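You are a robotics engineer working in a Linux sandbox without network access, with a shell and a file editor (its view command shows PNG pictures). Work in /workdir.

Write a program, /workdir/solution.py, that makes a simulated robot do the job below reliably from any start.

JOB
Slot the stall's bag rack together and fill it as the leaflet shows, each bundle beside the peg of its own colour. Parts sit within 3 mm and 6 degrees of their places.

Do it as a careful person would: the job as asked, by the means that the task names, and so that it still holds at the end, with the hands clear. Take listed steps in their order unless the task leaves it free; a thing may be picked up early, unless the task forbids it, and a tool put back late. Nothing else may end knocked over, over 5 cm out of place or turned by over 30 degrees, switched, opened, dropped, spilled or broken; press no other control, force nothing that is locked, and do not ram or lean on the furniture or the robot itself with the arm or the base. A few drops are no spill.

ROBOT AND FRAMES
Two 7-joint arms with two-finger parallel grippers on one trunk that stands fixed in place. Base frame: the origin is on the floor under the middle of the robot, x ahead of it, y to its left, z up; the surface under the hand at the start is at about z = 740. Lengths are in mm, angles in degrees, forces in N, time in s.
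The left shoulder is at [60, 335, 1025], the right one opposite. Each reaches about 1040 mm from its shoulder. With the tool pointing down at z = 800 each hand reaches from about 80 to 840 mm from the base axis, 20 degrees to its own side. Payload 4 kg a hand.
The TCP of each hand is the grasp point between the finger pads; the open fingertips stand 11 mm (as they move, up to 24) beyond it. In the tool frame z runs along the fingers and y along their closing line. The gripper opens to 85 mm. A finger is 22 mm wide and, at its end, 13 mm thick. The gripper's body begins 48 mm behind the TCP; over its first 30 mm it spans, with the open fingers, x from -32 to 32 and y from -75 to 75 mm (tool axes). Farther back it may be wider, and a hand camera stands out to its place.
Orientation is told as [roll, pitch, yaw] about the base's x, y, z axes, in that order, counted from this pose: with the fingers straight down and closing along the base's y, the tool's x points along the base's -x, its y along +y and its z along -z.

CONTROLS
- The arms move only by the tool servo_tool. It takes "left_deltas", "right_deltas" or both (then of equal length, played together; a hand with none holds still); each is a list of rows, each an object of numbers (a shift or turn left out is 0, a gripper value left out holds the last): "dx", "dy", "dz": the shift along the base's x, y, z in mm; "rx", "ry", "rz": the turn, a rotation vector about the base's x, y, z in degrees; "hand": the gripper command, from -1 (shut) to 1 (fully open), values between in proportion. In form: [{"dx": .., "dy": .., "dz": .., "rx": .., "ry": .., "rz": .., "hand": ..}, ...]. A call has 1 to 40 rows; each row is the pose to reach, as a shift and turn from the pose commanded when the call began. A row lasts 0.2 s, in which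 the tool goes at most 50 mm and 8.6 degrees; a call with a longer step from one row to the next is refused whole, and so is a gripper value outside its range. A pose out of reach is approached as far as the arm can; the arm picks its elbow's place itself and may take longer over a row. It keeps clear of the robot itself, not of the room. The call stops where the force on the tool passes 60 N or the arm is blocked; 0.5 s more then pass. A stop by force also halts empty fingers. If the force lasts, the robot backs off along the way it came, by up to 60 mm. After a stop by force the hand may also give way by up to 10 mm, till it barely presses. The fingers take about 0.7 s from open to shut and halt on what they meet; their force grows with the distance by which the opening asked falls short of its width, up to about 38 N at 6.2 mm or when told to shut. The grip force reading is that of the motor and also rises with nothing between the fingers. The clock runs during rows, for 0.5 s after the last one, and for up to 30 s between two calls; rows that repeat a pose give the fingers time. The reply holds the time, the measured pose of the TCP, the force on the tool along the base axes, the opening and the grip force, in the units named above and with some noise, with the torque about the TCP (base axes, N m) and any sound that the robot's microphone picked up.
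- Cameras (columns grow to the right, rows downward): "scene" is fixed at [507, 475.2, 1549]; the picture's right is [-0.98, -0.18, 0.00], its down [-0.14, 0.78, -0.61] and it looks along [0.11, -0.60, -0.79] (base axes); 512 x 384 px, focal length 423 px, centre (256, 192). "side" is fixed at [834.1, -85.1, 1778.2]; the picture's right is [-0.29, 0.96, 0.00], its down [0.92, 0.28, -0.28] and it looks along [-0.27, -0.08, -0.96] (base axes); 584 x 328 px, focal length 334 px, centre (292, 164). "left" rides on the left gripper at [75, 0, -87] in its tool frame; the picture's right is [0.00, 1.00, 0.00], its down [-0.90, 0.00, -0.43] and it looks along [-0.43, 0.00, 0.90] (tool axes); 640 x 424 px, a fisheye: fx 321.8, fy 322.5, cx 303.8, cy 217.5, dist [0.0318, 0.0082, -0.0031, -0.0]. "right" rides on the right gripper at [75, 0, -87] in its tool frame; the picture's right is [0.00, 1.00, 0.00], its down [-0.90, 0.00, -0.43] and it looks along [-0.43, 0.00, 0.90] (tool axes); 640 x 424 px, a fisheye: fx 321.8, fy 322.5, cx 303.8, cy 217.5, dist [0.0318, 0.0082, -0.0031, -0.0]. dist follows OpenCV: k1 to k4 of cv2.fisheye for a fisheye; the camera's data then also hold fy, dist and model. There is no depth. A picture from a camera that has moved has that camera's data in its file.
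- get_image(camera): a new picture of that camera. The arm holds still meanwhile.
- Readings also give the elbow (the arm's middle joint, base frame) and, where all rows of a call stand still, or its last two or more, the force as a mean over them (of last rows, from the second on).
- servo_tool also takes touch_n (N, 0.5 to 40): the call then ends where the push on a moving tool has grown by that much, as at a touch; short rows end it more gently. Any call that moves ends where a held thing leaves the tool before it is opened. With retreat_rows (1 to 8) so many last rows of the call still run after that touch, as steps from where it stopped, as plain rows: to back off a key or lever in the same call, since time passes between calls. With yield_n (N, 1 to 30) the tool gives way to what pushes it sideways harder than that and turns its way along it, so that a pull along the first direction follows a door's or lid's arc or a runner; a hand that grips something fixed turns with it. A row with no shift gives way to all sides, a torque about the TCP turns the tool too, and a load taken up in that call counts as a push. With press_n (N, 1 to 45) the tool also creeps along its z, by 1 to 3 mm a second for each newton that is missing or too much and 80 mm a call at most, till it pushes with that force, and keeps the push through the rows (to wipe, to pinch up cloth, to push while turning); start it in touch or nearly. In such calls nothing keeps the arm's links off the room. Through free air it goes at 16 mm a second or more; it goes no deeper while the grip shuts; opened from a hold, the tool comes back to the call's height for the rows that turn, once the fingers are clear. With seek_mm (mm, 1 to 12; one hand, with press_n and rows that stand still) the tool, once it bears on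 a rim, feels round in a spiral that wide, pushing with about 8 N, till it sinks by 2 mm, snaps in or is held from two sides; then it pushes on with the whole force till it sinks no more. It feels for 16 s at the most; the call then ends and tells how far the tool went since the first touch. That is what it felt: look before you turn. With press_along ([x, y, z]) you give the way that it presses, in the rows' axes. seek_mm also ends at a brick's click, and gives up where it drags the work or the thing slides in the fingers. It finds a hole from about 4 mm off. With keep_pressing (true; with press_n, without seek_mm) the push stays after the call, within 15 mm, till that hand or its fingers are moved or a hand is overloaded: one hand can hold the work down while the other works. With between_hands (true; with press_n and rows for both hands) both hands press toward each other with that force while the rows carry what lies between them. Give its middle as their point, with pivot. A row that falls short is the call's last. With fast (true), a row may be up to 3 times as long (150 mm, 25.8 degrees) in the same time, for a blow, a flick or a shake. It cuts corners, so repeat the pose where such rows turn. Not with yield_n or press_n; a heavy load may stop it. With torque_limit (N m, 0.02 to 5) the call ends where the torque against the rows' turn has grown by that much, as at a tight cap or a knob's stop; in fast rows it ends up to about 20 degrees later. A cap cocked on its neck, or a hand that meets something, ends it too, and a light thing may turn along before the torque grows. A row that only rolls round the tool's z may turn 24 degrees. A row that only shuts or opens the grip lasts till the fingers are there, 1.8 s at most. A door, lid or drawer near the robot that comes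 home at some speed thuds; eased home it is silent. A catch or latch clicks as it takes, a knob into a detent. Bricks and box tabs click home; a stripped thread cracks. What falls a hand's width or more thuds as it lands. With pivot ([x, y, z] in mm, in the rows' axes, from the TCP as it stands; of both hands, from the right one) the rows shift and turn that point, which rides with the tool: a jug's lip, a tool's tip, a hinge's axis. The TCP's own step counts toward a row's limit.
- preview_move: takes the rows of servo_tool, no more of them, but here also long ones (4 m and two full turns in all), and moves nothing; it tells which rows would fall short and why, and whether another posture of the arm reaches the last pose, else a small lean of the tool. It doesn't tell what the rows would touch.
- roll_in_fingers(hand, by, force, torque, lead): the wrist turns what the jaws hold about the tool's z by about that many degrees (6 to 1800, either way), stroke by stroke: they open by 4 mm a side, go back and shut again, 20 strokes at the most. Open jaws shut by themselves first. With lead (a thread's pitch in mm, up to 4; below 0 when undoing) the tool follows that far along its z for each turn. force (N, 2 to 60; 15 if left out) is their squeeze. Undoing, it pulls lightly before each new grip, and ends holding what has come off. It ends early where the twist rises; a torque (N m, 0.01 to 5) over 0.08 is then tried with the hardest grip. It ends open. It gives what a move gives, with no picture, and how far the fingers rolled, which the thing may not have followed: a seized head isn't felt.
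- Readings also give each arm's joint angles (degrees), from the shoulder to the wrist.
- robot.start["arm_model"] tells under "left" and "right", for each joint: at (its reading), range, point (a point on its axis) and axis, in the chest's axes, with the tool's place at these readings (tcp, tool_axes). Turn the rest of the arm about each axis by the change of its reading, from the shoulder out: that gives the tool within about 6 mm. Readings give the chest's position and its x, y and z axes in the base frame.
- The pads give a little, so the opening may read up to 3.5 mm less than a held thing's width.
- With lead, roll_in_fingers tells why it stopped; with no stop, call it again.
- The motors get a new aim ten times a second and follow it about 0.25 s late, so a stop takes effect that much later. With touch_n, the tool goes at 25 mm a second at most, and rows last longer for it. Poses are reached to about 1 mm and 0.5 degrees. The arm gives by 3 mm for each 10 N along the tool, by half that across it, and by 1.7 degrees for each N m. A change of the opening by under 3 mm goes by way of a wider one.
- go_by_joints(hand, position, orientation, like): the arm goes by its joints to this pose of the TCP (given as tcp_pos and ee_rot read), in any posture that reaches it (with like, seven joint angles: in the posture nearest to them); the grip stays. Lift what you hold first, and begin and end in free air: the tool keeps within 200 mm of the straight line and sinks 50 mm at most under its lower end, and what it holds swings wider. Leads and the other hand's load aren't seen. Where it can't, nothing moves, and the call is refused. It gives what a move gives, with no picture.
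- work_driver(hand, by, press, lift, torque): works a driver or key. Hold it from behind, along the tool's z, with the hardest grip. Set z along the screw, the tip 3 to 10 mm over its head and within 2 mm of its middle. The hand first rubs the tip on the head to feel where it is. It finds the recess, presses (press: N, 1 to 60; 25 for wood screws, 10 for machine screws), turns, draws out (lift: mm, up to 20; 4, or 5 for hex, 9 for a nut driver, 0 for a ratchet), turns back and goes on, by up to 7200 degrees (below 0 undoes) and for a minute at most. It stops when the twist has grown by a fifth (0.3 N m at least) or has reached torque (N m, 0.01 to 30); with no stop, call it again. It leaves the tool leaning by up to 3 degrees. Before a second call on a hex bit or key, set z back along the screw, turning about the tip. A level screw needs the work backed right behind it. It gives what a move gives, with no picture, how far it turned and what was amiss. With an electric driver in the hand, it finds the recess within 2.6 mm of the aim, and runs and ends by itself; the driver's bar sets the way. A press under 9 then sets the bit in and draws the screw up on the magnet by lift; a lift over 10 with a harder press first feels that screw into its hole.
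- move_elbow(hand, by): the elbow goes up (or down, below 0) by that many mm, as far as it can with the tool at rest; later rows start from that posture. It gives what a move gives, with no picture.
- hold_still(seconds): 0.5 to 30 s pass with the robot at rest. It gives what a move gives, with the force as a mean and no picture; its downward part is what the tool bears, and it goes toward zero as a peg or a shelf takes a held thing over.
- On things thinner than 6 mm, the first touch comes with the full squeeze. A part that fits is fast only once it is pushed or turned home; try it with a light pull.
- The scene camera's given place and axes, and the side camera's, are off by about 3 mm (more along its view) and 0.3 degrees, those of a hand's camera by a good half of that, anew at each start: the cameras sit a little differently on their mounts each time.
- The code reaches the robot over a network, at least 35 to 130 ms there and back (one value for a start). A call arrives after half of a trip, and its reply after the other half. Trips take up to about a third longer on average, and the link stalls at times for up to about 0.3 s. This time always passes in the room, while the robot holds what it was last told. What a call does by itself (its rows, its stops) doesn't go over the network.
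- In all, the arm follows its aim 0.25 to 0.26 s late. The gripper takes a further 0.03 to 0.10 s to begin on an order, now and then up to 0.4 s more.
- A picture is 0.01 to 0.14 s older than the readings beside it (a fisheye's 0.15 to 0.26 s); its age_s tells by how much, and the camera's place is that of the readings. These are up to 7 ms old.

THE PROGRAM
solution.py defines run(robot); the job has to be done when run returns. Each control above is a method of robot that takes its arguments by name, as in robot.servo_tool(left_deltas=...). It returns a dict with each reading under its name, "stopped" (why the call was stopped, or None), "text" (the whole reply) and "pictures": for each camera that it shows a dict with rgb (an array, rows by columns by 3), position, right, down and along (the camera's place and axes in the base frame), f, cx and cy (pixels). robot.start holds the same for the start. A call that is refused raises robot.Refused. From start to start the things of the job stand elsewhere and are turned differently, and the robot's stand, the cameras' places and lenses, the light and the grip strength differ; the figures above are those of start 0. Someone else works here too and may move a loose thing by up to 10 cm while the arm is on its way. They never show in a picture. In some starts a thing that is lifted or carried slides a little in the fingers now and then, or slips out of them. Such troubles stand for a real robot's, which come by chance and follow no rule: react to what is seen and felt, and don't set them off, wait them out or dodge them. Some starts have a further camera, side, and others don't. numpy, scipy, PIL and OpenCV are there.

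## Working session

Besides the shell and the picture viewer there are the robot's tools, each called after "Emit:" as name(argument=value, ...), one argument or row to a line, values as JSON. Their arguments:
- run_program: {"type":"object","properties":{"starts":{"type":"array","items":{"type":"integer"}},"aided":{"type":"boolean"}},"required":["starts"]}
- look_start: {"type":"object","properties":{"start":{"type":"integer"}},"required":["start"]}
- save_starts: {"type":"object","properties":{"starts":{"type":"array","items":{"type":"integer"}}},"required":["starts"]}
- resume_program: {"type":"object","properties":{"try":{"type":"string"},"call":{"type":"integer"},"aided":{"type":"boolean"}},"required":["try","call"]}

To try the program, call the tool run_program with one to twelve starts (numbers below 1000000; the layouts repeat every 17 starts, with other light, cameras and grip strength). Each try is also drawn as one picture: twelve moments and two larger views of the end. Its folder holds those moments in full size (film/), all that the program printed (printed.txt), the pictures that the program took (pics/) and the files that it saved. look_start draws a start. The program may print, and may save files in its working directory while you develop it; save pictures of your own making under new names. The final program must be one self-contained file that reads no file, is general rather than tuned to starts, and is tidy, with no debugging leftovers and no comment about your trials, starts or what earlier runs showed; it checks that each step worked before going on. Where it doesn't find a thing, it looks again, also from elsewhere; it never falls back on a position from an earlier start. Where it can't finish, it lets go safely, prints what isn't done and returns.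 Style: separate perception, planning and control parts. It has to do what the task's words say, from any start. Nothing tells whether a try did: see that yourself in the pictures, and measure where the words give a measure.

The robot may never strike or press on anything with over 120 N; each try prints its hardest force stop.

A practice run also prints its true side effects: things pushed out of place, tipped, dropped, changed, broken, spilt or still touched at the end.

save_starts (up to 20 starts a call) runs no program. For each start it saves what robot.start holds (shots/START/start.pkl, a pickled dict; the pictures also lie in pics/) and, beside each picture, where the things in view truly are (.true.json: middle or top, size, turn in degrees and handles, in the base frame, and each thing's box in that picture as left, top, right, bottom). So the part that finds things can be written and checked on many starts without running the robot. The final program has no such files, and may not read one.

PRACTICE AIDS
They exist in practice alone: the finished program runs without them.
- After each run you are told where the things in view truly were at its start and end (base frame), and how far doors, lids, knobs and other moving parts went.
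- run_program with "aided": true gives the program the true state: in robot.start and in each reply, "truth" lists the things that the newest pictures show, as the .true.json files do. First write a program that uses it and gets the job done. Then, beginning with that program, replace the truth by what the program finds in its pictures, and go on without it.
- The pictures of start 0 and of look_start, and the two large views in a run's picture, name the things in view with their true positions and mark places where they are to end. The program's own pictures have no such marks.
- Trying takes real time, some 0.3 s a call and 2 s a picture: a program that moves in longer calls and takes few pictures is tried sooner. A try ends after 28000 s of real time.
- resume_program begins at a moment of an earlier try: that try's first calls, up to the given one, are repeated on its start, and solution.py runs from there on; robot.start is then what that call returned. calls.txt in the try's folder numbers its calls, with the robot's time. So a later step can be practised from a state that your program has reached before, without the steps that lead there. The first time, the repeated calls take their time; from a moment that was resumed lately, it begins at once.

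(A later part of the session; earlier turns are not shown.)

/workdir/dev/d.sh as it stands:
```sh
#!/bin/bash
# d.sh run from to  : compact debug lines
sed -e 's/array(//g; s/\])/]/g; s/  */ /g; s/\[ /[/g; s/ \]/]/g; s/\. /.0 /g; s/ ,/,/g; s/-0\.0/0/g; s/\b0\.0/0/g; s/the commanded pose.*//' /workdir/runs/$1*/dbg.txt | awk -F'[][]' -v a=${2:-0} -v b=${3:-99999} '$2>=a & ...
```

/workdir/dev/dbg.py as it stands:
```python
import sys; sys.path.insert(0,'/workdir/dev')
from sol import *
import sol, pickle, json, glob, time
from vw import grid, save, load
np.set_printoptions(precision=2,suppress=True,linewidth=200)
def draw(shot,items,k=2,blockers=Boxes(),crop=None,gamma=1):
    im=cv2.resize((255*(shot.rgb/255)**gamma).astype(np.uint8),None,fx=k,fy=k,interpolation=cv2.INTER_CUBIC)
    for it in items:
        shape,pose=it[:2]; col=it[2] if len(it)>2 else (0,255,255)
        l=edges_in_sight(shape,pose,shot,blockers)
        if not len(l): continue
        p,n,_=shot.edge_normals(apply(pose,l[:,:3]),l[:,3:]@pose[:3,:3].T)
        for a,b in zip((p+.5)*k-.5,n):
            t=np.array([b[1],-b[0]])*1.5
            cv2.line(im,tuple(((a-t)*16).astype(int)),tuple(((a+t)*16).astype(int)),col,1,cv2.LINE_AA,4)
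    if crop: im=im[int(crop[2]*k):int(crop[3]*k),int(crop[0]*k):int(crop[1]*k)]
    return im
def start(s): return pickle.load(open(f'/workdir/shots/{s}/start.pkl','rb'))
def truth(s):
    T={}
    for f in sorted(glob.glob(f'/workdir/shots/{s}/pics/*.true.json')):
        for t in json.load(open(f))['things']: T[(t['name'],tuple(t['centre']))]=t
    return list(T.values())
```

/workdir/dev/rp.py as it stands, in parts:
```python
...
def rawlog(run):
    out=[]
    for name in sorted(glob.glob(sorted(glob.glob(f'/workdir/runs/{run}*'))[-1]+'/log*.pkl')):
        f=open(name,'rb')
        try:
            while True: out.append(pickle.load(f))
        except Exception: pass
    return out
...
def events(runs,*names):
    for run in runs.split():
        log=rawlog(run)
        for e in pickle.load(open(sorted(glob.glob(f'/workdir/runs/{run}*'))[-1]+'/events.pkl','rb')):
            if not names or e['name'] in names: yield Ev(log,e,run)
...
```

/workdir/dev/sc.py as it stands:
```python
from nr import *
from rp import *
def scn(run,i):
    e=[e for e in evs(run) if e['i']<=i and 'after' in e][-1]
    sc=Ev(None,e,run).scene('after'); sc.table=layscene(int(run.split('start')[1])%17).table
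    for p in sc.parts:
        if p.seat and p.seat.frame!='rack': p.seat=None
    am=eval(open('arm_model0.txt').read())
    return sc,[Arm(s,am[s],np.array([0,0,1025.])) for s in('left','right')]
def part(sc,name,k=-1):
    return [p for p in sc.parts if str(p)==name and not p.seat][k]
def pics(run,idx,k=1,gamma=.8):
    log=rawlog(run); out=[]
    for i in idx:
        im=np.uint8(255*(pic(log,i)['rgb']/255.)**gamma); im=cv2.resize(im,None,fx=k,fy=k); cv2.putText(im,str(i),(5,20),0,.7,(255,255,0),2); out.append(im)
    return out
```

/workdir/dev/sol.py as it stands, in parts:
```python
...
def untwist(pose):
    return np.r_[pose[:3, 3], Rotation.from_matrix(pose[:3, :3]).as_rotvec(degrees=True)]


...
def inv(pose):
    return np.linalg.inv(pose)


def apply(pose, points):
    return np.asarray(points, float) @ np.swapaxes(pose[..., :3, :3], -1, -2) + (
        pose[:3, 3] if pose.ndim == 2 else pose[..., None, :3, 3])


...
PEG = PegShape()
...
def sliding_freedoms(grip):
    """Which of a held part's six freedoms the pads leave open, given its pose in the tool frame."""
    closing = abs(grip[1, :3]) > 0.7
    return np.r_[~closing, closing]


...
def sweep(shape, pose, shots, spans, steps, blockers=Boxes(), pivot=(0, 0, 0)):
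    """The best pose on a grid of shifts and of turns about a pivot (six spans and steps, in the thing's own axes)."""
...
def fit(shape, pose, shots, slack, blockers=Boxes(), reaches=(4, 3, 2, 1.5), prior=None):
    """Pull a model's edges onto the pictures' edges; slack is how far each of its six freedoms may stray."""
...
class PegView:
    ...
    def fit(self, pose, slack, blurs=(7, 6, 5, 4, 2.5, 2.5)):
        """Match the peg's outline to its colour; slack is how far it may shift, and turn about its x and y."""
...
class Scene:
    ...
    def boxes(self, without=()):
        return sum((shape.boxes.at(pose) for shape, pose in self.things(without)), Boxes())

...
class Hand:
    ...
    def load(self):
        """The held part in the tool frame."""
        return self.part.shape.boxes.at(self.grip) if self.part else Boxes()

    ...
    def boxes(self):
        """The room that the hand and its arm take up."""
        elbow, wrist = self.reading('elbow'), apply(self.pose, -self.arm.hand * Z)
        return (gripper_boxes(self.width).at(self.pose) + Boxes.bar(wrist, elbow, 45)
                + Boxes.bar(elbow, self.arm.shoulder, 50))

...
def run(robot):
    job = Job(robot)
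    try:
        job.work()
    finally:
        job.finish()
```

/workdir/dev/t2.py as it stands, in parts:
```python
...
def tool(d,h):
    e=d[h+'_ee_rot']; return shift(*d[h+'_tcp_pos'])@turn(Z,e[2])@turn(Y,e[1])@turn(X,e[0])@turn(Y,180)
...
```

```bash
cd /workdir/runs; for d in 01[5-9]_start*; do [ $d = 019_start92 ] && continue; awk -v d=$d '/MOVE/{m=$0; sub(/.*MOVE/,"",m); gsub(/  */," ",m); m=substr(m,1,60)} /in hand .* peg/{n++} /in hand .* peg.*SLID/{s=$0; gsub(/array|  +/,"",s); print d, m, "|", s; k=6} k>0&&/short|sought|home/{x=$0; gsub(/  +/," ",x); print "        ", x; k--; if(/home/)k=0}' $d/dbg.txt; done | cut -c1-200 | head -120; grep -h "in hand .* peg" 01[5-9]_start*/dbg.txt | wc -l
```

```text
015_start38  green peg right rack [ 0. -50. 10.] 11 drop 0.0 t 47.8 | [37]in hand green peg 35 (0.46, ([-0.4,0.4,0. ])) (0.69, ([1.7, 2.6, 5. ])) SLID
         [43] short -0.9 [ 0.9 0.2 -0.9]
         [44] home True [ 1.5 1.1 -0.1 -0.1 0.2 0.2]
015_start38  green peg right rack [ 60. 132. 10.] 46 drop 0.0 t 215.9 | [117]in hand green peg 47 (0.36, ([ 0.5,0. , -0. ])) (0.85, ([1.5, 3.5, 0.4])) SLID
         [122] short 0.9 [ 0.2 -0.1 0.9]
         [124] home True [-0.6 -1.3 1.7 -0.4 0.3 0.4]
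015_start38  green peg right bar [-130. 0. 10.] 4 drop 0.0 t 266.2 | [142]in hand green peg 53 (0.68, ([ 1.5,0.4, -0. ])) (0.85, ([ 1.8,0.4, -3. ])) SLID
         [150] short 0.4 [0.2 1. 0.4]
         [152] home True [ 0.5 -0.1 0.1 0.1 -0.3 0. ]
015_start39  green peg right rack [122. 24. 10.] 5 drop 0.0 t 438.4 | [239]in hand green peg 54 (0.52, ([-0.1, -0.6,0. ])) (0.71, ([-0.5, -1.7,1.3])) SLID
         [244] short 0.7 [-0.4 0. 0.7]
         [246] home True [ 0.3 -0.5 -0.8 0.1 0.2 -0. ]
015_start44  purple peg right rack [ 0. 30. 10.] 10 drop 0.0 t 45.9 | [38]in hand purple peg 53 (0.58, ([-0.4, -0.3,0. ])) (0.76, ([-0.9, -0.6,5.4])) SLID
         [46] short -0.3 [-0.2 0. -0.3]
         [48] home True [-0.7 -0.8 0.1 0.1 -0.1 -0.1]
015_start44  red peg right rack [ 0. -50. 10.] 9 drop 0.0 t 290.2 | [170]in hand red peg 79 (0.67, ([ 0.2, -0.7, -0. ])) (0.79, ([-0.2, -0.5,3.9])) SLID
         [175] short 1.1 [0.9 1.2 1.1]
         [177] home True [-0.9 -0.8 -0.2 -0.1 0.3 -0. ]
015_start44  red peg right rack [122. 72. 10.] 5 drop 0.0 t 1021.4 | [570]in hand red peg 57 (0.33, ([-1.1, -0.4,0. ])) (0.92, ([-0.3, -3.8, -3.2])) SLID
         [578] short -0.3 [ 0.6 0.1 -0.3]
         [580] home True [ 0.6 -0.2 0.3 0. 0.1 -0. ]
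015_start47  green peg right rack [122. 24. 10.] 5 drop 0.0 t 416.2 | [226]in hand green peg 61 (0.62, ([ 0.2,0.2, -0. ])) (0.79, ([-1.3,1.6, -4.7])) SLID
         [231] short 0.5 [-0.4 -0.5 0.5]
         [233] home True [ 0.4 0.4 0.7 -0.1 0.3 0.3]
015_start47  red peg right rack [122. 72. 10.] 5 drop 0.0 t 464.0 | [258]in hand red peg 67 (0.51, ([ 0.1,0.3, -0. ])) (0.65, ([-1.4,1.9, -3.9])) SLID
         [263] short 2.3 [ 0.5 -0.8 2.3]
         [265] home True [-0.7 -1.1 1.7 0.1 0.3 0.2]
017_start57  purple peg right pick ('bar', [-130.0, 0.0, 10.0], 0.0) pad | [86]in hand purple peg 45 (0.44, ([ 0.7,0. , -0. ])) (0.7, ([ 2. , -1.8, -3.9])) SLID
         [94] short -0.3 [ 0.7 -0.5 -0.3]
         [96] home True [ 0.5 -0.8 0. 0. -0.1 -0.4]
017_start57  red peg right pick ('rack', [122.0, 72.0, 10.0], 0.0) pad [ | [397]in hand red peg 63 (0.73, ([ 0.6,0.2, -0. ])) (0.87, ([ 0.6,0.9, -4.1])) SLID
         [405] short -0.9 [-0.5 -1.1 -0.9]
         [407] home True [ 0.4 -0.7 0.3 0. -0. 0.4]
017_start59  orange peg right pick ('rack', [122.0, -72.0, 10.0], 0.0) p | [379]in hand orange peg 58 (0.22, ([-0.7, -0.3,0. ])) (0.75, ([ 0.7, -8.8, -4.6])) SLID
         [387] short 3.2 [-0.8 -0.8 3.2]
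         [388] sought 2.9 [-1.5 3.8 2.9]
         [390] home True [-2.6 -2.2 2.1 -0.5 -0.1 -0.9]
017_start64  orange peg right pick ('rack', [122.0, -72.0, 10.0], 0.0) p | [274]in hand orange peg 50 (0.58, ([-0.4, -0.3, -0. ])) (0.74, ([ 0.3, -0.9, -3.4])) SLID
         [282] short 14.2 [ 0.6 -0.3 14.2]
         [283] sought 1.2 [-1.7 -2. 1.2]
         [283] short 1.2 [-1.7 -2. 1.2]
         [285] home True [ 0.1 -0.2 0.2 1.5 1.1 -0.1]
018_start60  red peg right pick ('rack', [122.0, 72.0, 10.0], 0.0) pad [ | [378]in hand red peg 56 (0.34, ([ 0.2,0.6, -0. ])) (0.68, ([-1.2,1.9, -2.7])) SLID
         [386] short -0.3 [ 1.8 0.1 -0.3]
         [388] home True [ 0.1 -0.7 -0.5 0.1 -0.2 0.5]
018_start60  green peg right pick ('rack', [122.0, 24.0, 10.0], 0.0) pad | [434]in hand green peg 57 (0.54, ([-0.6, -0. ,0. ])) (0.72, ([-1.8,2.3, -3.1])) SLID
         [442] short 0.6 [0.5 1. 0.6]
         [444] home True [ 0.1 0.1 0.1 -0.2 0.1 -0. ]
018_start68  green peg right pick ('rack', [122.0, 24.0, 10.0], 0.0) pad | [451]in hand green peg 68 (0.74, ([ 0.6, -0. , -0. ])) (0.91, ([ 1.9, -1.8, -0.5])) SLID
         [456] short -0.9 [ 0.9 0.6 -0.9]
         [458] home False [-0.8 -0.2 -1.8 0.1 -0.1 -0.4]
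018_start70  orange peg right pick ('table', [730.0, -290.0, 750.0], 0.0 | [446]in hand orange peg 37 (0.46, ([-0.8,0.5, -0. ])) (0.84, ([1.7, 4.9, 3. ])) SLID
         [452] short -1.1 [ 0.9 0.1 -1.1]
         [453] home True [ 1.1 0.8 -0.2 -0. -0.1 -0. ]
018_start73  green peg right pick ('rack', [122.0, 24.0, 10.0], 0.0) pad | [388]in hand green peg 61 (0.52, ([ 0.1, -0.5,0. ])) (0.81, ([ 0.2, -2.6,1.3])) SLID
         [390] short -1.9 [-1.1 0.6 -1.9]
         [392] home True [-0.3 0.4 -1.2 0.1 -0.3 0.2]
018_start73  orange peg right pick ('table', [600.0, -400.0, 750.0], 0.0 | [449]in hand orange peg 71 (0.32, ([-0.1, -0.5, -0. ])) (0.71, ([-1.3, -2.7, -2.7])) SLID
         [457] short -0.5 [-1. 1. -0.5]
         [459] home True [-0.7 1. -1.2 -0.1 -0.1 0.1]
018_start73  orange peg right pick ('rack', [122.0, -72.0, 10.0], 0.0) p | [508]in hand orange peg 57 (0.65, ([ 0.4,0.2, -0. ])) (0.83, ([ 0.8, -0.1, -2.2])) SLID
         [513] short 14.1 [-1. -1.4 14.1]
         [514] sought -1.3 [-1.6 0.6 -1.3]
         [514] short -1.3 [-1.6 0.6 -1.3]
         [516] home True [ 0.7 0.9 -0.9 0.1 -0.3 0. ]
018_start78  purple peg right pick ('bar', [-26.0, 0.0, 10.0], 0.0) pad  | [94]in hand purple peg 51 (0.65, ([ 0.2, -0.1, -0. ])) (0.81, ([-0.9,1.3, -4. ])) SLID
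         [99] short 1.6 [0.7 1.4 1.6]
         [101] home True [ 0.2 -1. 0.9 0. -0.2 -0.3]
018_start78  red peg right pick ('rack', [0.0, 30.0, 10.0], 0.0) pad [ 4 | [166]in hand red peg 69 (0.58, ([-0.2,1.3,0. ])) (0.78, ([-1.2,0.5,8.5])) SLID
         [174] short 1.3 [-0.4 -0.3 1.3]
         [176] home True [ 0.3 -0.4 -0.3 -0.2 -0.2 0.4]
018_start78  red peg left pick ('rack', [60.0, 132.0, 10.0], 0.0) pad [5 | [196]in hand red peg 63 (0.62, ([-0.9, -0.5,0. ])) (0.81, ([-1.8, -1.5,1.3])) SLID
         [201] short 0.7 [0.7 0.8 0.7]
         [203] home True [-0.3 0.5 0.6 -0.1 0.2 0.2]
018_start78  green peg right pick ('rack', [122.0, 24.0, 10.0], 0.0) pad | [497]in hand green peg 55 (0.55, ([ 0.8, -0.1, -0. ])) (0.76, ([ 2.2, -1.1,2. ])) SLID
         [505] short 12.2 [ 1. -0.2 12.2]
         [506] sought -0.9 [-1.8 -0. -0.9]
         [506] short -0.9 [-1.8 -0. -0.9]
         [508] home True [ 0.3 0.7 -1.1 -0.2 -0.2 0.6]
018_start80  purple peg right pick ('bar', [-26.0, 0.0, 10.0], 0.0) pad  | [88]in hand purple peg 65 (0.57, ([-0.3, -0.3, -0. ])) (0.77, ([ 1.2, -1.7, -5.2])) SLID
         [96] short -1.3 [ 0.4 -0.3 -1.3]
         [98] home True [ 0.2 1.5 -0.8 0.1 0.1 -0.1]
018_start80  red peg right pick ('rack', [0.0, 30.0, 10.0], 0.0) pad [-4 | [119]in hand red peg 68 (0.49, ([-1.3, -0.2, -0. ])) (0.64, ([-1.8,0.1,5.3])) SLID
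         [127] short 0.1 [ 0. -0.5 0.1]
         [129] home True [-1.1 -0. -0.1 0.2 0.2 -0.1]
018_start80  red peg right pick ('rack', [0.0, -50.0, 10.0], 0.0) pad [  | [211]in hand red peg 49 (0.63, ([-0., -0.,0.])) (0.82, ([-0.4, -0.3,5.1])) SLID
         [216] short 0.8 [0. 0.9 0.8]
         [218] home True [ 0.3 -0.5 -0.1 0.3 0.2 0.2]
019_start101  purple peg right pick ('bar', [26.0, 0.0, 10.0], 0.0) pad [ | [96]in hand purple peg 43 (0.02, ([ 0., -0., -0.])) (0.47, ([ 0.2, -5.7, -2.1])) SLID
         [101] short 1.0 [-0.8 1. 1. ]
         [103] home True [ 0.5 -0.6 1.6 0.1 0.1 -0. ]
019_start101  orange peg left pick offer None pad [ -3. 0. -27.] [0.9 0.  | [163]in hand orange peg 66 (0.36, ([ 1. , -0.1, -0. ])) (0.61, ([ 2. , -0.6,0.3])) SLID
019_start101  orange peg right pick offer ('bar', [-78.0, 0.0, 10.0], 0.0 | [177]in hand orange peg 47 (0.38, ([ 0.9, -0.3, -0. ])) (1.0, ([ 0.8, -4. ,3.7])) SLID
         [191] short -1.2 [-1. -1. -1.2]
         [192] home False [ 0.3 0.5 -1.3 -0.1 -0.3 0.3]
019_start101  purple peg right pick ('rack', [122.0, -24.0, 10.0], 0.0) p | [473]in hand purple peg 55 (0.18, ([-0.1, -0. , -0. ])) (0.43, ([-3.5,3.3,7. ])) SLID
         [481] short 2.1 [-0.8 -0.4 2.1]
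         [483] home False [ 1.3 -0.9 1.7 0. -0.4 -0.3]
019_start86  orange peg right pick offer ('bar', [-78.0, 0.0, 10.0], 0.0 | [93]in hand orange peg 46 (0.59, ([-0.4,0.1, -0. ])) (0.87, ([-0.3, -1.1, -5.1])) SLID
         [101] short 0.8 [-0.6 0.6 0.8]
         [103] home True [-0.1 0.4 0.7 0. -0. -0.3]
019_start86  orange peg right pick ('rack', [122.0, -72.0, 10.0], 0.0) p | [365]in hand orange peg 59 (0.58, ([ 0.7, -0.1, -0. ])) (0.72, ([-0.6,2.6, -5.2])) SLID
         [373] short 2.7 [-0. -0.7 2.7]
         [374] sought 1.6 [1.2 2.5 1.6]
         [376] home True [-1.5 -0.4 1.4 -0.4 -0.9 0.2]
019_start86  red peg right pick ('rack', [122.0, 72.0, 10.0], 0.0) pad [ | [459]in hand red peg 67 (0.6, ([ 0.1,0.3, -0. ])) (0.75, ([-0.2,1.1, -4.6])) SLID
         [467] short 14.3 [ 0.3 0.1 14.3]
         [468] sought 2.9 [0.6 4.2 2.9]
         [468] short 2.9 [0.6 4.2 2.9]
         [469] sought 0.8 [-3.6 0.6 0.8]
         [471] home True [-0.7 -1. -0. 1.1 1.8 0.6]
019_start89  purple peg left pick offer ('rack', [122.0, -24.0, 10.0], 0 | [637]in hand purple peg 76 (0.58, ([ 0.2, -0.2, -0. ])) (0.79, ([ 0.2, -1.3,3.7])) SLID
019_start89  purple peg left pick offer ('rack', [122.0, -24.0, 10.0], 0 | [653]in hand purple peg 67 (0.69, ([ 0.2, -0.1, -0. ])) (0.85, ([-0.5,0.7, -6. ])) SLID
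         [658] short 0.9 [-0.4 -0.2 0.9]
         [660] home True [-0.6 -0.1 0.3 0.1 0.1 0.1]
019_start95  purple peg right pick offer None pad [ 0. 0. -27.] [0. 0. 1 | [181]in hand purple peg 71 (0.39, ([ 0.3, -0.3, -0. ])) (0.53, ([2.7, 2. , 3.7])) SLID
         [252] short 0.0 [-0.3 1. 0. ]
         [254] home True [-0.3 -0.6 -0.4 -0. 0.3 -0.1]
019_start95  red peg left pick offer ('rack', [122.0, 72.0, 10.0], 0.0)  | [593]in hand red peg 74 (0.31, ([-0.6,0. ,0. ])) (0.55, ([-0.3, -0.1,9.8])) SLID
019_start95  red peg left pick offer ('rack', [122.0, 72.0, 10.0], 0.0)  | [605]in hand red peg 51 (0.67, ([-0.4, -0.4, -0. ])) (0.85, ([ 0.2, -1.9, -4.2])) SLID
522
```

```bash
cd /workdir/dev; cat rp.py; sed -n '/^def fit/,/^def [a-z_]*(/p' ../src/30_vision.py | head -70; grep -n "^def sweep" -A25 ../src/30_vision.py
```

```text
from dbg import *
def loadlog(run):
    f=sorted(glob.glob(f'/workdir/runs/{run}*/log.pkl'))[-1] if not run.startswith('/') else run
    log=pickle.load(open(f,'rb'))
    for _,_,rep in log:
        for p in (rep.get('pictures') or {}).values(): p['rgb']=cv2.imdecode(p['rgb'],1)
    return log
class End(Exception): pass
class Replay:
    class Refused(Exception): pass
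    def __init__(s,log,stop=None,strict=True): s.log=log; s.start=log[0][2]; s.i=0; s.stop=stop or len(log)-1; s.strict=strict
    def __getattr__(s,name):
        def call(**kw):
            if s.i>=s.stop: raise End
            s.i+=1; n,k,rep=s.log[s.i]
            if n!=name or set(k)!=set(kw) or (name=='get_image' and k!=kw): raise End(f'diverged at {s.i}: {n} {list(k)} vs {name} {list(kw)}')
            return rep
        return call
def replay(run,stop=None,quiet=True):
    """job state just before call stop+1"""
    import builtins
    r=Replay(loadlog(run),stop); job=Job(r)
    sol.print=(lambda *a,**k:None) if quiet else (lambda *a,**k:builtins.print('[%d]'%r.i,*a))
    try: job.do()
    except End as e:
        if e.args: print(e)
    except Setback as e: print('Setback',e)
    sol.print=builtins.print
    return job,r
def calls(run,stop=None):
    """replay and collect every match_part call: (index, part, pose, shots, slack, blockers, span, match, kind, truth)"""
    import builtins,inspect
    r=Replay(loadlog(run),stop); job=Job(r); out=[]; orig=Observer.match_part
    def mp(self,part,pose,shots,slack,blockers,span=0.0):
        m=orig(self,part,pose,shots,slack,blockers,span)
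        tr=[t for k in (r.i-1,r.i) for t in (r.log[k][2].get('truth') or [])] if r.log[r.i-1][0]=='get_image' else r.log[r.i][2].get('truth')
        out.append(dict(i=r.i,part=copy.copy(part),pose=pose,shots=shots,slack=slack,blockers=blockers,span=span,match=m,kind=inspect.stack()[1].function,truth=tr,look=self.scene.lookalikes(part) if part.shape is PEG else None,hands={h.side:h.pose for h in (job.left,job.right)},rack=self.scene.frames['rack']))
        return m
    Observer.match_part=mp; sol.print=lambda *a,**k:None
    try: job.do()
    except (End,Setback) as e: print('end',r.i,e)
    Observer.match_part=orig; sol.print=builtins.print
    for c in out:
        c['shape']=c['part'].shape.name; c['colour']=c['part'].colour; del c['part']
    return out
SHAPES={s.name:s for s in (SIDE,WALL,SIGN,POST,BUNDLE,PEG)}
def show(c,poses=None,half=110,k=2,gamma=.8):
    ims=[]; shp=SHAPES[c['shape']]
    poses=poses or [c['match'].pose if c['match'] else c['pose']]
    for sh in c['shots']:
        u,v=sh.project(place_of(poses[0]))[0]; H,W=sh.rgb.shape[:2]; u=np.clip(u,half,W-half); v=np.clip(v,half,H-half)
        im=draw(sh,[(shp,p,col) for p,col in zip(poses,((0,255,255),(255,0,255)))],k=k,blockers=c['blockers'],crop=(u-half,u+half,v-half,v+half),gamma=gamma)
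        im=cv2.resize(im,(int(2*half*k),)*2); cv2.putText(im,f"{c['i']} {c['kind']}",(5,18),0,.6,(255,255,0),2); ims.append(im)
    return ims
NAMES={'side':'slotted side','wall':'cross wall','sign':'stall sign','post':'sign post','peg':'marker peg','bundle':'bag bundle'}
def dataset(*runs):
    for run in runs:
        for c in pickle.load(open(f'/tmp/set_{run}.pkl','rb')):
            c['run']=run; c['get']=lambda c=c:[Shot(s['pic'],s['boxes'],s['pose']) for s in c['shots']]
            ts=[t for t in c['truth'] or [] if NAMES[c['shape']] in t['name'] and (c['shape'] not in('peg','bundle') or c['colour'] in t['name'])]
            c['t']=min(ts,key=lambda t:length(t['centre']-place_of(c['pose'])),default=None)
            yield c
def terr(c,pose):
    t=c['t']
    if t is None or pose is None: return None
    ctr=apply(pose,[0,0,-7]) if c['shape']=='peg' else place_of(pose)
    return np.r_[(ctr-t['centre'])@pose[:3,:3],angle(pose[:3,2],Z)-t['tilt']]
def fmt(v): return '-' if v is None else '['+' '.join('%.1f'%x for x in v)+']'
def pose_of(rep,s):
    roll,pitch,yaw=rep[f'{s}_ee_rot']; return shift(*rep[f'{s}_tcp_pos'])@turn(Z,yaw)@turn(Y,pitch)@turn(X,roll)@DOWN
def rawlog(run):
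    out=[]
    for name in sorted(glob.glob(sorted(glob.glob(f'/workdir/runs/{run}*'))[-1]+'/log*.pkl')):
        f=open(name,'rb')
        try:
            while True: out.append(pickle.load(f))
        except Exception: pass
    return out
def pic(log,i):
    p=dict(list(log[i][2]['pictures'].values())[0]); p['rgb']=cv2.imdecode(p['rgb'],1); return p
def tr(log,i,name=''): return [t for t in log[i][2].get('truth') or [] if name in t['name']]
class Ev:
    def __init__(s,log,e,run): s.log,s.e,s.i,s.name,s.run=log,e,e['i'],e['name'],run
    def unpack(s,v,scene):
        k=v[0]
        if k=='shot':
            p=dict(s.log[v[1][0]][2]['pictures'][v[1][1]]); p['rgb']=cv2.imdecode(p['rgb'],1)
            sh=Shot(p,Boxes(v[3],v[4]),v[2]); sh._i=v[1]; return sh
        if k=='part': return scene.parts[v[1]]
        if k=='boxes': return Boxes(v[1],v[2])
        if k=='place': return Place(**v[1])
        if k=='match': return Match(**v[1])
        if k=='shape': return SHAPES[v[1]]
        if k=='list': return [s.unpack(x,scene) for x in v[1]]
        return v[1]
    def scene(s,which='scene'):
        sc=Scene(); d=s.e[which]; sc.frames=dict(d['frames'])
        for p,(a,b,h) in zip(sc.parts,d['parts']): p.place=s.unpack(a,sc); p.seat=p.place if b[0]=='place' else None; p.held=h
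        for p,l in zip(sc.parts,d.get('last',())): p.last=l
        return sc
    def load(s):
        sc=s.scene(); return sc,Observer(sc),[s.unpack(a,sc) for a in s.e['args']]
    def part(s):
        return next((Scene().parts[a[1]] for a in s.e['args'] if a[0]=='part'),None)
    def truth(s,part,near):
        ts=[t for k in (s.i-1,s.i) for t in tr(s.log,k,NAMES[part.shape.name]) if part.shape not in (PEG,BUNDLE) or part.colour in t['name']]
        t=min(ts,key=lambda t:length(t['centre']-near),default=None)
        return t if t and length(t['centre']-near)<40 else None
def events(runs,*names):
    for run in runs.split():
        log=rawlog(run)
        for e in pickle.load(open(sorted(glob.glob(f'/workdir/runs/{run}*'))[-1]+'/events.pkl','rb')):
            if not names or e['name'] in names: yield Ev(log,e,run)
R10='010_start5 010_start0 010_start13 010_start2 010_start3 010_start12'
def fit(shape, pose, shots, slack, blockers=Boxes(), reaches=(4, 3, 2, 1.5), prior=None):
    """Pull a model's edges onto the pictures' edges; slack is how far each of its six freedoms may stray."""
    prior = pose if prior is None else prior
    stiffness = 1 / np.maximum(slack, 1e-4) ** 2
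    support, count = 0.0, 0
    for reach in reaches:
        rows, offsets, strengths = [], [], []
        for shot in shots:
            lines = edges_in_sight(shape, pose, shot, blockers)
            if len(lines):
                pixels, normals, _ = shot.edge_normals(apply(pose, lines[:, :3]), lines[:, 3:] @ pose[:3, :3].T)
                nudged = np.array([pose @ twist(six) for six in 0.01 * np.eye(6)])
                rows.append(np.sum((shot.project(apply(nudged, lines[:, :3]))[0] - pixels) * normals, 2).T / 0.01)
                offset, strength = shot.nearest_edges(pixels, normals, reach)
                offsets.append(offset)
                strengths.append(strength)
        if not rows:
            break
        rows, offsets, strengths = np.vstack(rows), np.concatenate(offsets), np.concatenate(strengths)
        strayed, step = untwist(inv(prior) @ pose), np.zeros(6)
        for _ in range(6):
            weights = strengths / (1 + ((offsets - rows @ step) / (0.4 * reach)) ** 2) ** 2
            step = np.linalg.solve(rows.T @ (rows * weights[:, None]) + np.diag(stiffness),
                                   rows.T @ (weights * offsets) - stiffness * strayed)
        pose = pose @ twist(step)
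        count = len(offsets)
        support = float(np.mean((strengths > 0.2) & (abs(offsets - rows @ step) < 1.3)))
    return Match(pose, support, count)

179:def sweep(shape, pose, shots, spans, steps, blockers=Boxes(), pivot=(0, 0, 0)):
180-    """The best pose on a grid of shifts and of turns about a pivot (six spans and steps, in the thing's own axes)."""
181-    axes = [np.arange(-(span // step), span // step + 1) * step for span, step in zip(spans, steps)]
182-    grid = np.array(sorted(itertools.product(*axes), key=lambda six: sum(map(abs, six))), float)
183-    moves = np.tile(np.eye(4), (len(grid), 1, 1))
184-    moves[:, :3, 3], moves[:, :3, :3] = grid[:, :3], Rotation.from_rotvec(grid[:, 3:], degrees=True).as_matrix()
185-    moves = shift(*pivot) @ moves @ inv(shift(*pivot))
186-    scores = edge_scores(shape, pose @ moves, shots, blockers)
187-    return pose @ moves[np.argmax(scores - 0.012 * length(grid / np.maximum(spans, 1e-9)))]
188-
189-
190-def fit(shape, pose, shots, slack, blockers=Boxes(), reaches=(4, 3, 2, 1.5), prior=None):
191-    """Pull a model's edges onto the pictures' edges; slack is how far each of its six freedoms may stray."""
192-    prior = pose if prior is None else prior
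193-    stiffness = 1 / np.maximum(slack, 1e-4) ** 2
194-    support, count = 0.0, 0
195-    for reach in reaches:
196-        rows, offsets, strengths = [], [], []
197-        for shot in shots:
198-            lines = edges_in_sight(shape, pose, shot, blockers)
199-            if len(lines):
200-                pixels, normals, _ = shot.edge_normals(apply(pose, lines[:, :3]), lines[:, 3:] @ pose[:3, :3].T)
201-                nudged = np.array([pose @ twist(six) for six in 0.01 * np.eye(6)])
202-                rows.append(np.sum((shot.project(apply(nudged, lines[:, :3]))[0] - pixels) * normals, 2).T / 0.01)
203-                offset, strength = shot.nearest_edges(pixels, normals, reach)
204-                offsets.append(offset)
```

```bash
cd /workdir/dev; cat > /tmp/a.py <<'EOF'
import sys; sys.path.insert(0,'/workdir/dev')
from sc import *
np.set_printoptions(precision=1,suppress=True,linewidth=200)
import os
runs=' '.join(sorted(os.path.basename(d) for d in glob.glob('/workdir/runs/019_*')))
for e in events(runs,'in_hand'):
    if e.part().shape is not PEG: continue
    sc,ob,(p,tool,grip,shots)=e.load()
    pose,bl=tool@grip,sc.boxes([p]); free,pads=sliding_freedoms(grip),apply(inv(grip),14*Z)
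    firm=fit(PEG,pose,shots,np.where(free,(0.8,0.8,0.8,0.3,0.3,0.3),0.25),bl,(3,2,1.5))
    def var(f): return fit(PEG,sweep(PEG,pose,shots,f*8,np.ones(6),bl,pads),shots,np.where(f,3.0,0.25),bl,(3,2,1.5))
    full=var(free)
    if full.support-firm.support>0.1 and (full.support-firm.support)*firm.count>8:
        tr_=var(free*np.array([1,1,1,0,0,0])>0)
        print(e.run[4:],e.i,len(shots),firm.count,*['%.2f %s'%(m.support,untwist(inv(pose)@m.pose)[free]) for m in (firm,tr_,full)],'pad',pads)
EOF
OMP_NUM_THREADS=1 python3 /tmp/a.py
```

```text
start101 96 2 43 0.02 [ 0. -0. -0.] 0.49 [ 0.6 -6.2  0. ] 0.47 [ 0.2 -5.7 -2.1] pad [4.2 0.  4. ]
start101 163 2 66 0.36 [ 1.  -0.1 -0. ] 0.61 [ 1.9 -0.7  0. ] 0.61 [ 2.  -0.6  0.3] pad [1.4 0.  3.6]
start101 177 2 47 0.38 [ 0.9 -0.3 -0. ] 0.84 [ 1.1 -4.5  0. ] 1.00 [ 0.8 -4.   3.7] pad [ -3.5   0.  -27.4]
start101 473 2 55 0.18 [-0.1 -0.  -0. ] 0.37 [-4.8  5.4  0. ] 0.43 [-3.5  3.3  7. ] pad [0.4 0.  5. ]
start86 93 2 46 0.59 [-0.4  0.1 -0. ] 0.67 [-0.  -1.2 -0. ] 0.87 [-0.3 -1.1 -5.1] pad [-0.8  0.   3.2]
start86 365 2 59 0.58 [ 0.7 -0.1 -0. ] 0.53 [ 0.2  2.4 -0. ] 0.72 [-0.6  2.6 -5.2] pad [-0.6  0.   3.8]
start86 459 2 67 0.60 [ 0.1  0.3 -0. ] 0.47 [ 1.7 -1.3 -0. ] 0.75 [-0.2  1.1 -4.6] pad [5.5 0.  5.4]
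start89 637 2 76 0.58 [ 0.2 -0.2 -0. ] 0.80 [ 0.6 -1.2  0. ] 0.79 [ 0.2 -1.3  3.7] pad [  1.5   0.  -24.1]
start89 653 2 67 0.69 [ 0.2 -0.1 -0. ] 0.66 [ 0.5 -0.3 -0. ] 0.85 [-0.5  0.7 -6. ] pad [-4.3 -0.   6.7]
start92 59 2 70 0.46 [-0.4 -0.3 -0. ] 0.60 [-0.9 -2.1  0. ] 0.58 [-1.4 -2.5 -2.5] pad [0.7 0.  5.3]
start92 434 2 57 0.65 [-0.8 -0.4  0. ] 0.71 [-0.4 -1.4 -0. ] 0.82 [-1.  -1.  -5.3] pad [6.1 0.1 6.9]
start92 480 2 61 0.46 [-0.8 -1.  -0. ] 0.61 [ 1.2 -5.5 -0. ] 0.66 [ 1.9 -5.4  6.1] pad [ 8.1 -0.   6.6]
start92 548 2 44 0.68 [ 0.7  0.7 -0. ] 0.84 [ 0.2  1.5 -0. ] 0.95 [-0.6  2.4 -3.4] pad [-0.4  0.   2.7]
start92 605 2 53 0.72 [ 1.1  0.2 -0. ] 0.77 [ 1.8 -0.7 -0. ] 0.88 [ 1.4 -0.3 -2.7] pad [0.7 0.  1.3]
start92 637 2 56 0.71 [ 0.6 -0.1 -0. ] 0.75 [ 1.5 -1.3  0. ] 0.87 [ 1.3 -1.3 -2.5] pad [1.  0.  1.8]
start92 697 2 54 0.65 [ 0.3  0.1 -0. ] 0.65 [ 0.4 -0.1 -0. ] 0.82 [ 0.2 -0.2 -4.3] pad [0.3 0.  1.6]
start92 729 2 53 0.43 [-0.4 -0.5  0. ] 0.69 [-0.3 -2.4  0. ] 0.82 [-0.7 -2.2 -2.9] pad [-0.   0.   1.2]
start92 759 2 56 0.61 [ 1.   0.4 -0. ] 0.73 [ 2.8 -1.7 -0. ] 0.85 [ 2.5 -1.4 -3.1] pad [0.4 0.  2.3]
start92 817 2 58 0.55 [-0.1 -0.2 -0. ] 0.72 [ 0.3 -1.8 -0. ] 0.70 [ 0.2 -1.5 -3.6] pad [1.6 0.  1.8]
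start92 991 2 67 0.67 [-0.3 -0.4 -0. ] 0.68 [-0.2 -0.6 -0. ] 0.87 [-1.   0.5 -3.6] pad [4.6 0.  6.3]
start92 1123 2 38 0.34 [ 0.3 -0.1 -0. ] 0.61 [-1.1 -6.3  0. ] 0.81 [-0.3 -4.6  3.7] pad [ -4.8   0.  -26.9]
start92 1134 2 56 0.57 [0.4 0.5 0. ] 0.65 [-0.2  2.6 -0. ] 0.82 [-1.   4.4 -2. ] pad [0.2 0.  3.3]
start92 1268 2 72 0.47 [ 0.5  0.5 -0. ] 0.67 [ 2.5 -0.5 -0. ] 0.74 [ 2.2 -0.3 -3.2] pad [-1.5  0.   5. ]
start92 1391 2 49 0.65 [0.1 0.5 0. ] 0.91 [-0.5  1.5 -0. ] 0.89 [-0.6  1.8 -1.6] pad [-0.1  0.   3.3]
start95 181 2 71 0.39 [ 0.3 -0.3 -0. ] 0.49 [2.3 1.6 0. ] 0.53 [2.7 2.  3.7] pad [-0.7  0.   1.8]
start95 593 2 74 0.31 [-0.6  0.   0. ] 0.44 [1.9 6.3 0. ] 0.55 [-0.3 -0.1  9.8] pad [ -0.1   0.  -25.2]
start95 605 2 51 0.67 [-0.4 -0.4 -0. ] 0.72 [ 0.5 -2.3 -0. ] 0.85 [ 0.2 -1.9 -4.2] pad [-5.5  0.   3. ]
start97 66 2 61 0.54 [-0.3 -0.8 -0. ] 0.51 [ 0.1 -1.3  0. ] 0.79 [-2.6  2.2 -5.2] pad [6.1 0.  5.4]
start97 76 2 47 0.72 [ 0.3 -0.4 -0. ] 0.85 [ 2.5 -3.5 -0. ] 0.96 [ 1.8 -2.3 -2.7] pad [ 9.1 -0.   2.1]
```

```bash
cd /workdir/dev; W=220 ./d.sh 019_start97 560 800 | grep -v "confirm .* bundle\|confirm sign" | sed 's/stopped in row.*//' | awk '/DROPPED post/{p=1} p' | head -40; cat ../src/37_fallen.py
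```

```text
[621] DROPPED post row 4
[621] LOST post width 0.3 at [545.0 -122.0 970.]
[621] Setback: the post slipped out
[633] servo right [-4.1 2.9 -2.5 0 0.3 -0.2] [0 0.8 -0.2] 
[644] confirm post (0.66, 138, [-0.7, 0.1, -0.2, 0.1, 0.4, 0.3])
[644] missing ['post'] ['table', 'rack', 'leaflet', 'bar', 'stand']
[644] fallen (26, 0.62, [598, 150, 797], 90) (26, 0.62, [598, 150, 797], 90) (26, 0.62, [597, 150, 797], 90) (26, 0.61, [597, 150, 797], 90)
[656] fallen (36, 0.57, [609, 175, 747], 91) (34, 0.55, [609, 173, 748], 89) (30, 0.53, [609, 177, 748], 91) (26, 0.5, [609, 177, 747], 89)
[669] fallen (51, 0.92, [705, -170, 756], 90) (51, 0.92, [705, -170, 756], 90) (41, 0.92, [705, -170, 756], 90) (31, 0.91, [705, -170, 756], 90)
[669] FOUND post ([705., -170., 756.], [-0.75, -0.67, 0.], 'table', True, 0)
[669] Setback: no way was found to bring the post into the rack
[690] servo right [-2.8 5.4 0.9 0.1 -0.1 0.2] [-0.6 -0.1 -0.3] 
[691] confirm post (0.74, 112, [-0.8, 0.9, -0.1, 0.2, 0.2, -0.5])
[691] confirm post None
[691] missing ['post'] ['table', 'rack', 'leaflet', 'bar', 'stand']
[691] fallen (21, 0.65, [599, 168, 791], 90) (17, 0.55, [599, 169, 794], 87) (16, 0.56, [601, 167, 783], 90) (15, 0.54, [697, -216, 746], 88)
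[703] fallen (26, 0.52, [609, 171, 745], 89) (25, 0.53, [609, 175, 744], 90) (25, 0.51, [609, 174, 745], 90) (24, 0.5, [598, 168, 794], 91)
[714] fallen (20, 0.5, [517, -63, 774], 90) (17, 0.46, [517, -63, 774], 90) (16, 0.47, [517, -56, 773], 93) (15, 0.47, [517, -56, 774], 94)
[714] FOUND post None
[714] Setback: no way was found to bring the post into the rack
[736] confirm post (0.8, 147, [-2.0, 0.2, -0.3, -0.3, 0.2, -0.])
[736] missing ['post'] ['table', 'rack', 'leaflet', 'bar', 'stand']
[736] fallen (22, 0.6, [600, 146, 784], 91) (20, 0.62, [598, 146, 791], 90) (18, 0.57, [600, 146, 784], 89) (17, 0.55, [600, 146, 784], 91)
[739] servo left [-2.7 2.7 -3.8 0 0.1 -0.3] [-0.5 -0.1 0.3] 
[748] fallen (43, 0.63, [379, -570, 769], 116) (40, 0.61, [376, -570, 771], 116) (31, 0.57, [375, -570, 771], 65) (29, 0.57, [374, -570, 772], 64)
[759] fallen (35, 0.61, [696, -216, 746], 88) (28, 0.64, [695, -216, 745], 91) (23, 0.6, [695, -216, 746], 91) (20, 0.52, [696, -216, 745], 88)
[759] FOUND post None
[759] Setback: no way was found to bring the post into the rack
[781] confirm post (0.72, 138, [-1.1, 0.3, 0, -0.1, 0, -0.2])
[781] missing ['post'] ['table', 'rack', 'leaflet', 'bar', 'stand']
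[781] fallen (15, 0.61, [697, -216, 746], 91) (12, 0.59, [697, -216, 746], 91) (12, 0.46, [717, -171, 812], 90) (7, 0.49, [697, -216, 746], 89)
[784] servo right [2.5 2.7 -4.5 0 0.3 0.3] [-0.1 0.1 -0.6] 
[791] fallen (15, 0.53, [466, -69, 775], 88) (15, 0.52, [734, -219, 817], 90) (14, 0.49, [465, -67, 774], 91) (14, 0.46, [734, -219, 817], 89)
[791] FOUND post None
[791] Setback: no way was found to bring the post into the rack


class FreshEdges:
    """The edges in a picture that the known things neither explain nor hide."""

    def __init__(self, shot, known):
        self.shot = copy.copy(shot)
        self.shot.tensor = 1.5 * cv2.GaussianBlur(shot.tensor, (0, 0), 0.9)
        rows, columns = shot.rgb.shape[:2]
        pixels = np.stack(np.meshgrid(np.arange(1, columns, 3), np.arange(1, rows, 3)), -1)
        depth = np.minimum([known.boxes.entries(shot.eye, shot.eye + shot.rays(row)) for row in pixels], 2000)
        self.depth = cv2.resize(np.float32(depth) + 3, (columns, rows), interpolation=cv2.INTER_NEAREST)
        explained = np.uint8(shot.masked)
        lines = edges_in_sight(known, np.eye(4), shot, Boxes())
        strokes = shot.project(lines[:, None, :3] + np.array([[-7], [7]]) * lines[:, None, 3:])[0]
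        cv2.polylines(explained, np.round(strokes).astype(np.int32), False, 1, 2)
        self.depth[explained > 0] = 0

    def open(self, points):
        pixels, inside = self.shot.project(points)
        return inside & (length(points - self.shot.eye) < sample(self.depth, pixels))

    def evidence(self, points, directions):
        """How far the picture speaks for (above 0) or against (below 0) edges through points."""
        pixels, normals, _ = self.shot.edge_normals(points, directions)
        return (self.shot.edge_strength(pixels, normals) - 0.35) * self.open(points)

    def segments(self, plan, colour):
        """The straight edges that border on a paint, as pairs of points on a plan."""
        pixels, inside = self.shot.project(plan.points)
        tones = sample(self.shot.tones, pixels) * inside[..., None]
        layers = (150 + 70 * tones[..., 2], 128 + 130 * (tones[..., 0] - tones[..., 1]))
        found = [cv2.createLineSegmentDetector().detect(np.uint8(np.clip(layer, 0, 255)))[0] for layer in layers]
        ends = np.concatenate([np.zeros((0, 1, 4))] + [ends for ends in found if ends is not None]).reshape(-1, 2, 2)
        ends = plan.points[0, 0] + np.pad(ends * plan.cell, ((0, 0), (0, 0), (0, 1)))
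        ends = ends[length(ends[:, 1] - ends[:, 0]) > 35]
        points = np.linspace(ends[:, 0], ends[:, 1], 9, axis=1)
        across = 2.5 * np.cross(Z, unit(ends[:, 1] - ends[:, 0]))[:, None]
        paint = np.maximum(self.shot.paint(colour), paint_in(self.shot.tones, colour, faint=True))
        painted = np.max([sample(paint, self.shot.project(points + side)[0]).mean(1) for side in (-across, across)], 0)
        pixels, inside = self.shot.project(points)
        return ends[(painted > 0.3) & ((inside & (sample(self.depth, pixels) > 1)).mean(1) > 0.6)]


def lines_in_space(views, colour, longest, count=18):
    """The clearest straight edges that the pictures agree on, as pairs of end points."""
    plan = Plan(WORKSPACE, TABLE + 50, 1.2)
    found = [view.segments(plan, colour) for view in views]
    seen_by = np.repeat(np.arange(len(views)), [len(segments) for segments in found])
    eyes = np.array([view.shot.eye for view in views])[seen_by]
    rays = np.concatenate(found) - eyes[:, None]
    normals = unit(np.cross(rays[:, 0], rays[:, 1]))
    facing = rays @ normals.T
    reach = (np.sum(eyes * normals, 1) - eyes @ normals.T)[:, None] / np.where(facing == 0, 1e-9, facing)
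    on_table = (abs(eyes[:, 2, None, None] + reach * rays[..., 2:] - TABLE - 100) < 103).all(1)
    i, j = np.nonzero(on_table & on_table.T & (seen_by[:, None] < seen_by) & (abs(normals @ normals.T) < 0.98))
    ends = np.hstack([eyes[a, None] + reach[a, :, b, None] * rays[a] for a, b in ((i, j), (j, i))])
    along = np.sum(ends * unit(np.cross(normals[i], normals[j]))[:, None], -1)
    shared = np.ptp(along[:, :2], axis=1) + np.ptp(along[:, 2:], axis=1) - np.ptp(along, axis=1)
    good = (shared > 25) & (np.ptp(along, axis=1) < longest + 10)
    i, j, lines = i[good], j[good], np.take_along_axis(ends, along.argsort(1)[:, [0, 3], None], 1)[good]
    spans = lines[:, 1] - lines[:, 0]
    points = np.linspace(lines[:, 0], lines[:, 1], 10, axis=1)[:, 1:-1]
    scores = sum(view.evidence(points, unit(spans)[:, None]).sum(1) for view in views) * np.sqrt(length(spans))
    best = []
    while len(best) < count and scores.max(initial=0) > 0:
        best.append(lines[scores.argmax()])
        planes = unit(np.cross(best[-1][0] - eyes, best[-1][1] - eyes))
        used = (abs(np.sum(rays * planes[:, None], -1)) < 2.0).all(1)
        scores[used[i] | used[j]] = 0
    return np.reshape(best, (-1, 2, 3))


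def box_evidence(views, halves, lines, poses):
    """The evidence for a box's edges at each of many poses."""
    points, directions = apply(poses, lines[:, :3]), lines[:, 3:] @ poses[:, :3, :3].transpose(0, 2, 1)
    faces = np.sign(lines[:, :3]) * (abs(lines[:, :3]) > halves - 0.01)
    total = np.zeros(len(poses))
    for view in views:
        if view.shot.project(points[0])[1].any():
            eyes = np.einsum('ni,nij->nj', view.shot.eye - place_of(poses), poses[:, :3, :3])
            total += (view.evidence(points, directions) * (eyes[:, None] * faces > halves).any(-1)).sum(1)
    return np.where(place_of(poses)[:, 2] - abs(poses[:, 2, :3]) @ halves > TABLE - 4, total, -np.inf)


def boxes_on_line(views, halves, a, b, others):
    """The likeliest poses of a box (longest along x) that has a long edge on a line, each with its evidence.

    Its roll about the line is told by its other long edges, and by any other lines that then lie in its broad faces.
    """
    span = min(length(b - a) / 2, halves[0])
    frame = shift(*(a + b) / 2) @ turn(swing(X, b - a))
    rolls = np.array([turn(X, degrees) for degrees in np.arange(0, 360, 70 / halves[1:].max())])
    corners = [(y * halves[1], z * halves[2]) for y in (-1, 1) for z in (-1, 1)]
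    rails = np.vstack([segment((-span, y, z), (span, y, z), span / 3) for y, z in corners])
    whole = prism(notched(2 * halves[0], 2 * halves[2]), 2 * halves[1], 10.0)
    slides = np.array([shift(x) for x in np.arange(span - halves[0] - 6, halves[0] - span + 6, 2.0)])
    found = []
    for corner in corners[:2]:
        poses = frame @ rolls @ shift(0, *corner)
        ends = abs(apply(inv(poses), others.reshape(-1, 3))).reshape(len(poses), -1, 2, 3)
        in_face = (abs(ends[..., 1] - halves[1]) < 2.5) & (ends < halves * (2, 1, 1) + 4).all(-1)
        scores = box_evidence(views, halves, rails, poses) + 15 * in_face.all(2).sum(1)
        peaks = np.flatnonzero((scores == ndimage.maximum_filter1d(scores, 9, mode='wrap')) & np.isfinite(scores))
        for pose in poses[peaks[np.argsort(-scores[peaks])[:3]]]:
            scores_along = box_evidence(views, halves, whole, pose @ slides)
            found.append((scores_along.max(), pose @ slides[scores_along.argmax()]))
    return found


def ways_round(shape, pose, shots, blockers):
    """Fits of a part that about fills the box at a pose, one for each way round."""
    spans = np.where(np.r_[shape.size, 0, 0, 0] > 40, 6.0, 0.0)
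    return [fit(shape, sweep(shape, pose @ flip, shots, spans, np.full(6, 1.5), blockers), shots, np.full(6, 3.0), blockers)
            for flip in shape.flips]


def slot_evidence(shape, pose, shots, blockers):
    """How far the pictures speak for those of a part's edges that tell which way round it is."""
    total = 0.0
    for shot in shots:
        lines = edges_in_sight(shape, pose, shot, blockers)
        lines = lines[(abs(lines[:, :3]) > shape.size / 2 - 0.01).sum(1) < 2]
        if len(lines):
            pixels, normals, _ = shot.edge_normals(apply(pose, lines[:, :3]), lines[:, 3:] @ pose[:3, :3].T)
            total += np.sum(shot.nearest_edges(pixels, normals, 1.5)[1] - 0.3)
    return total


def way_round(shape, pose, shots, blockers, trust):
    """The flip of a part's pose that its slots speak for; leaving the pose as it is has a head start."""
    scores = [slot_evidence(shape, pose @ flip, shots, blockers) for flip in shape.flips]
    print('   way round', np.round(scores, 1))  # DBG
    scores[0] += trust
    return shape.flips[np.argmax(scores)]


def find_in_any_pose(shape, colour, shots, known):
    """A plate, post or bundle however it lies, from the edges that the known things leave unexplained."""
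    def merit(match):
        lines = [edges_in_sight(shape, match.pose, view.shot, Boxes()) for view in views]
        return match.support ** 2 * sum(view.evidence(apply(match.pose, seen[:, :3]), seen[:, 3:] @ match.pose[:3, :3].T).sum()
                                        for view, seen in zip(views, lines) if len(seen))

    def fits_in(pose):
        return known.boxes.grown(-1.5).distances(apply(pose, core) + Z).min() > 0

    views = [FreshEdges(shot, known) for shot in shots]
    lengthwise = turn(Y, 90) if shape is POST else np.eye(4)
    halves = abs(lengthwise[:3, :3]) @ shape.size / 2
    lines = lines_in_space(views, colour, shape.size.max())
    found = [entry for a, b in lines for entry in boxes_on_line(views, halves, a, b, lines)]
    core = np.array([(x, 0, 0) for x in (-halves[0] / 3, 0, halves[0] / 3)])
    poses = []
    for evidence, pose in sorted(found, key=lambda entry: -entry[0]):
        if len(poses) < 4 and evidence > 0 and all(distance(pose, other) > 6 for other in poses) and fits_in(pose):
            poses.append(pose)
    matches = [match for pose in poses for match in ways_round(shape, pose @ lengthwise, shots, known.boxes)
               if fits_in(match.pose @ inv(lengthwise))]
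    print('   fallen', *sorted([(round(merit(m)), round(m.support, 2), place_of(m.pose).round().astype(int).tolist(), round(angle(m.pose[:3, 2], Z))) for m in matches])[::-1][:4])  # DBG
    match = max(matches, key=lambda match: merit(match) * (1 + 0.05 * match.pose[2, 2]), default=None)
    return match if match and merit(match) > 15 else None
```

```bash
cd /workdir/dev; cat > /tmp/a.py <<'EOF'
import sys; sys.path.insert(0,'/workdir/dev')
from sc import *
import dbg
log=rawlog('019_start97')
idx=[i for i in range(622,670) if log[i][0]=='get_image']; print(idx)
ims=pics('019_start97',idx[:11]+idx[-6:],0.62)
ims+= [ims[0]*0]*(-len(ims)%4)
cv2.imwrite('../v/a.png',np.vstack([np.hstack(ims[i:i+4]) for i in range(0,len(ims),4)])[...,::-1])
EOF
OMP_NUM_THREADS=1 python3 /tmp/a.py
```

```text
[623, 625, 627, 629, 632, 634, 636, 638, 640, 642, 644, 646, 648, 650, 652, 654, 656, 659, 661, 663, 665, 667, 669]
```

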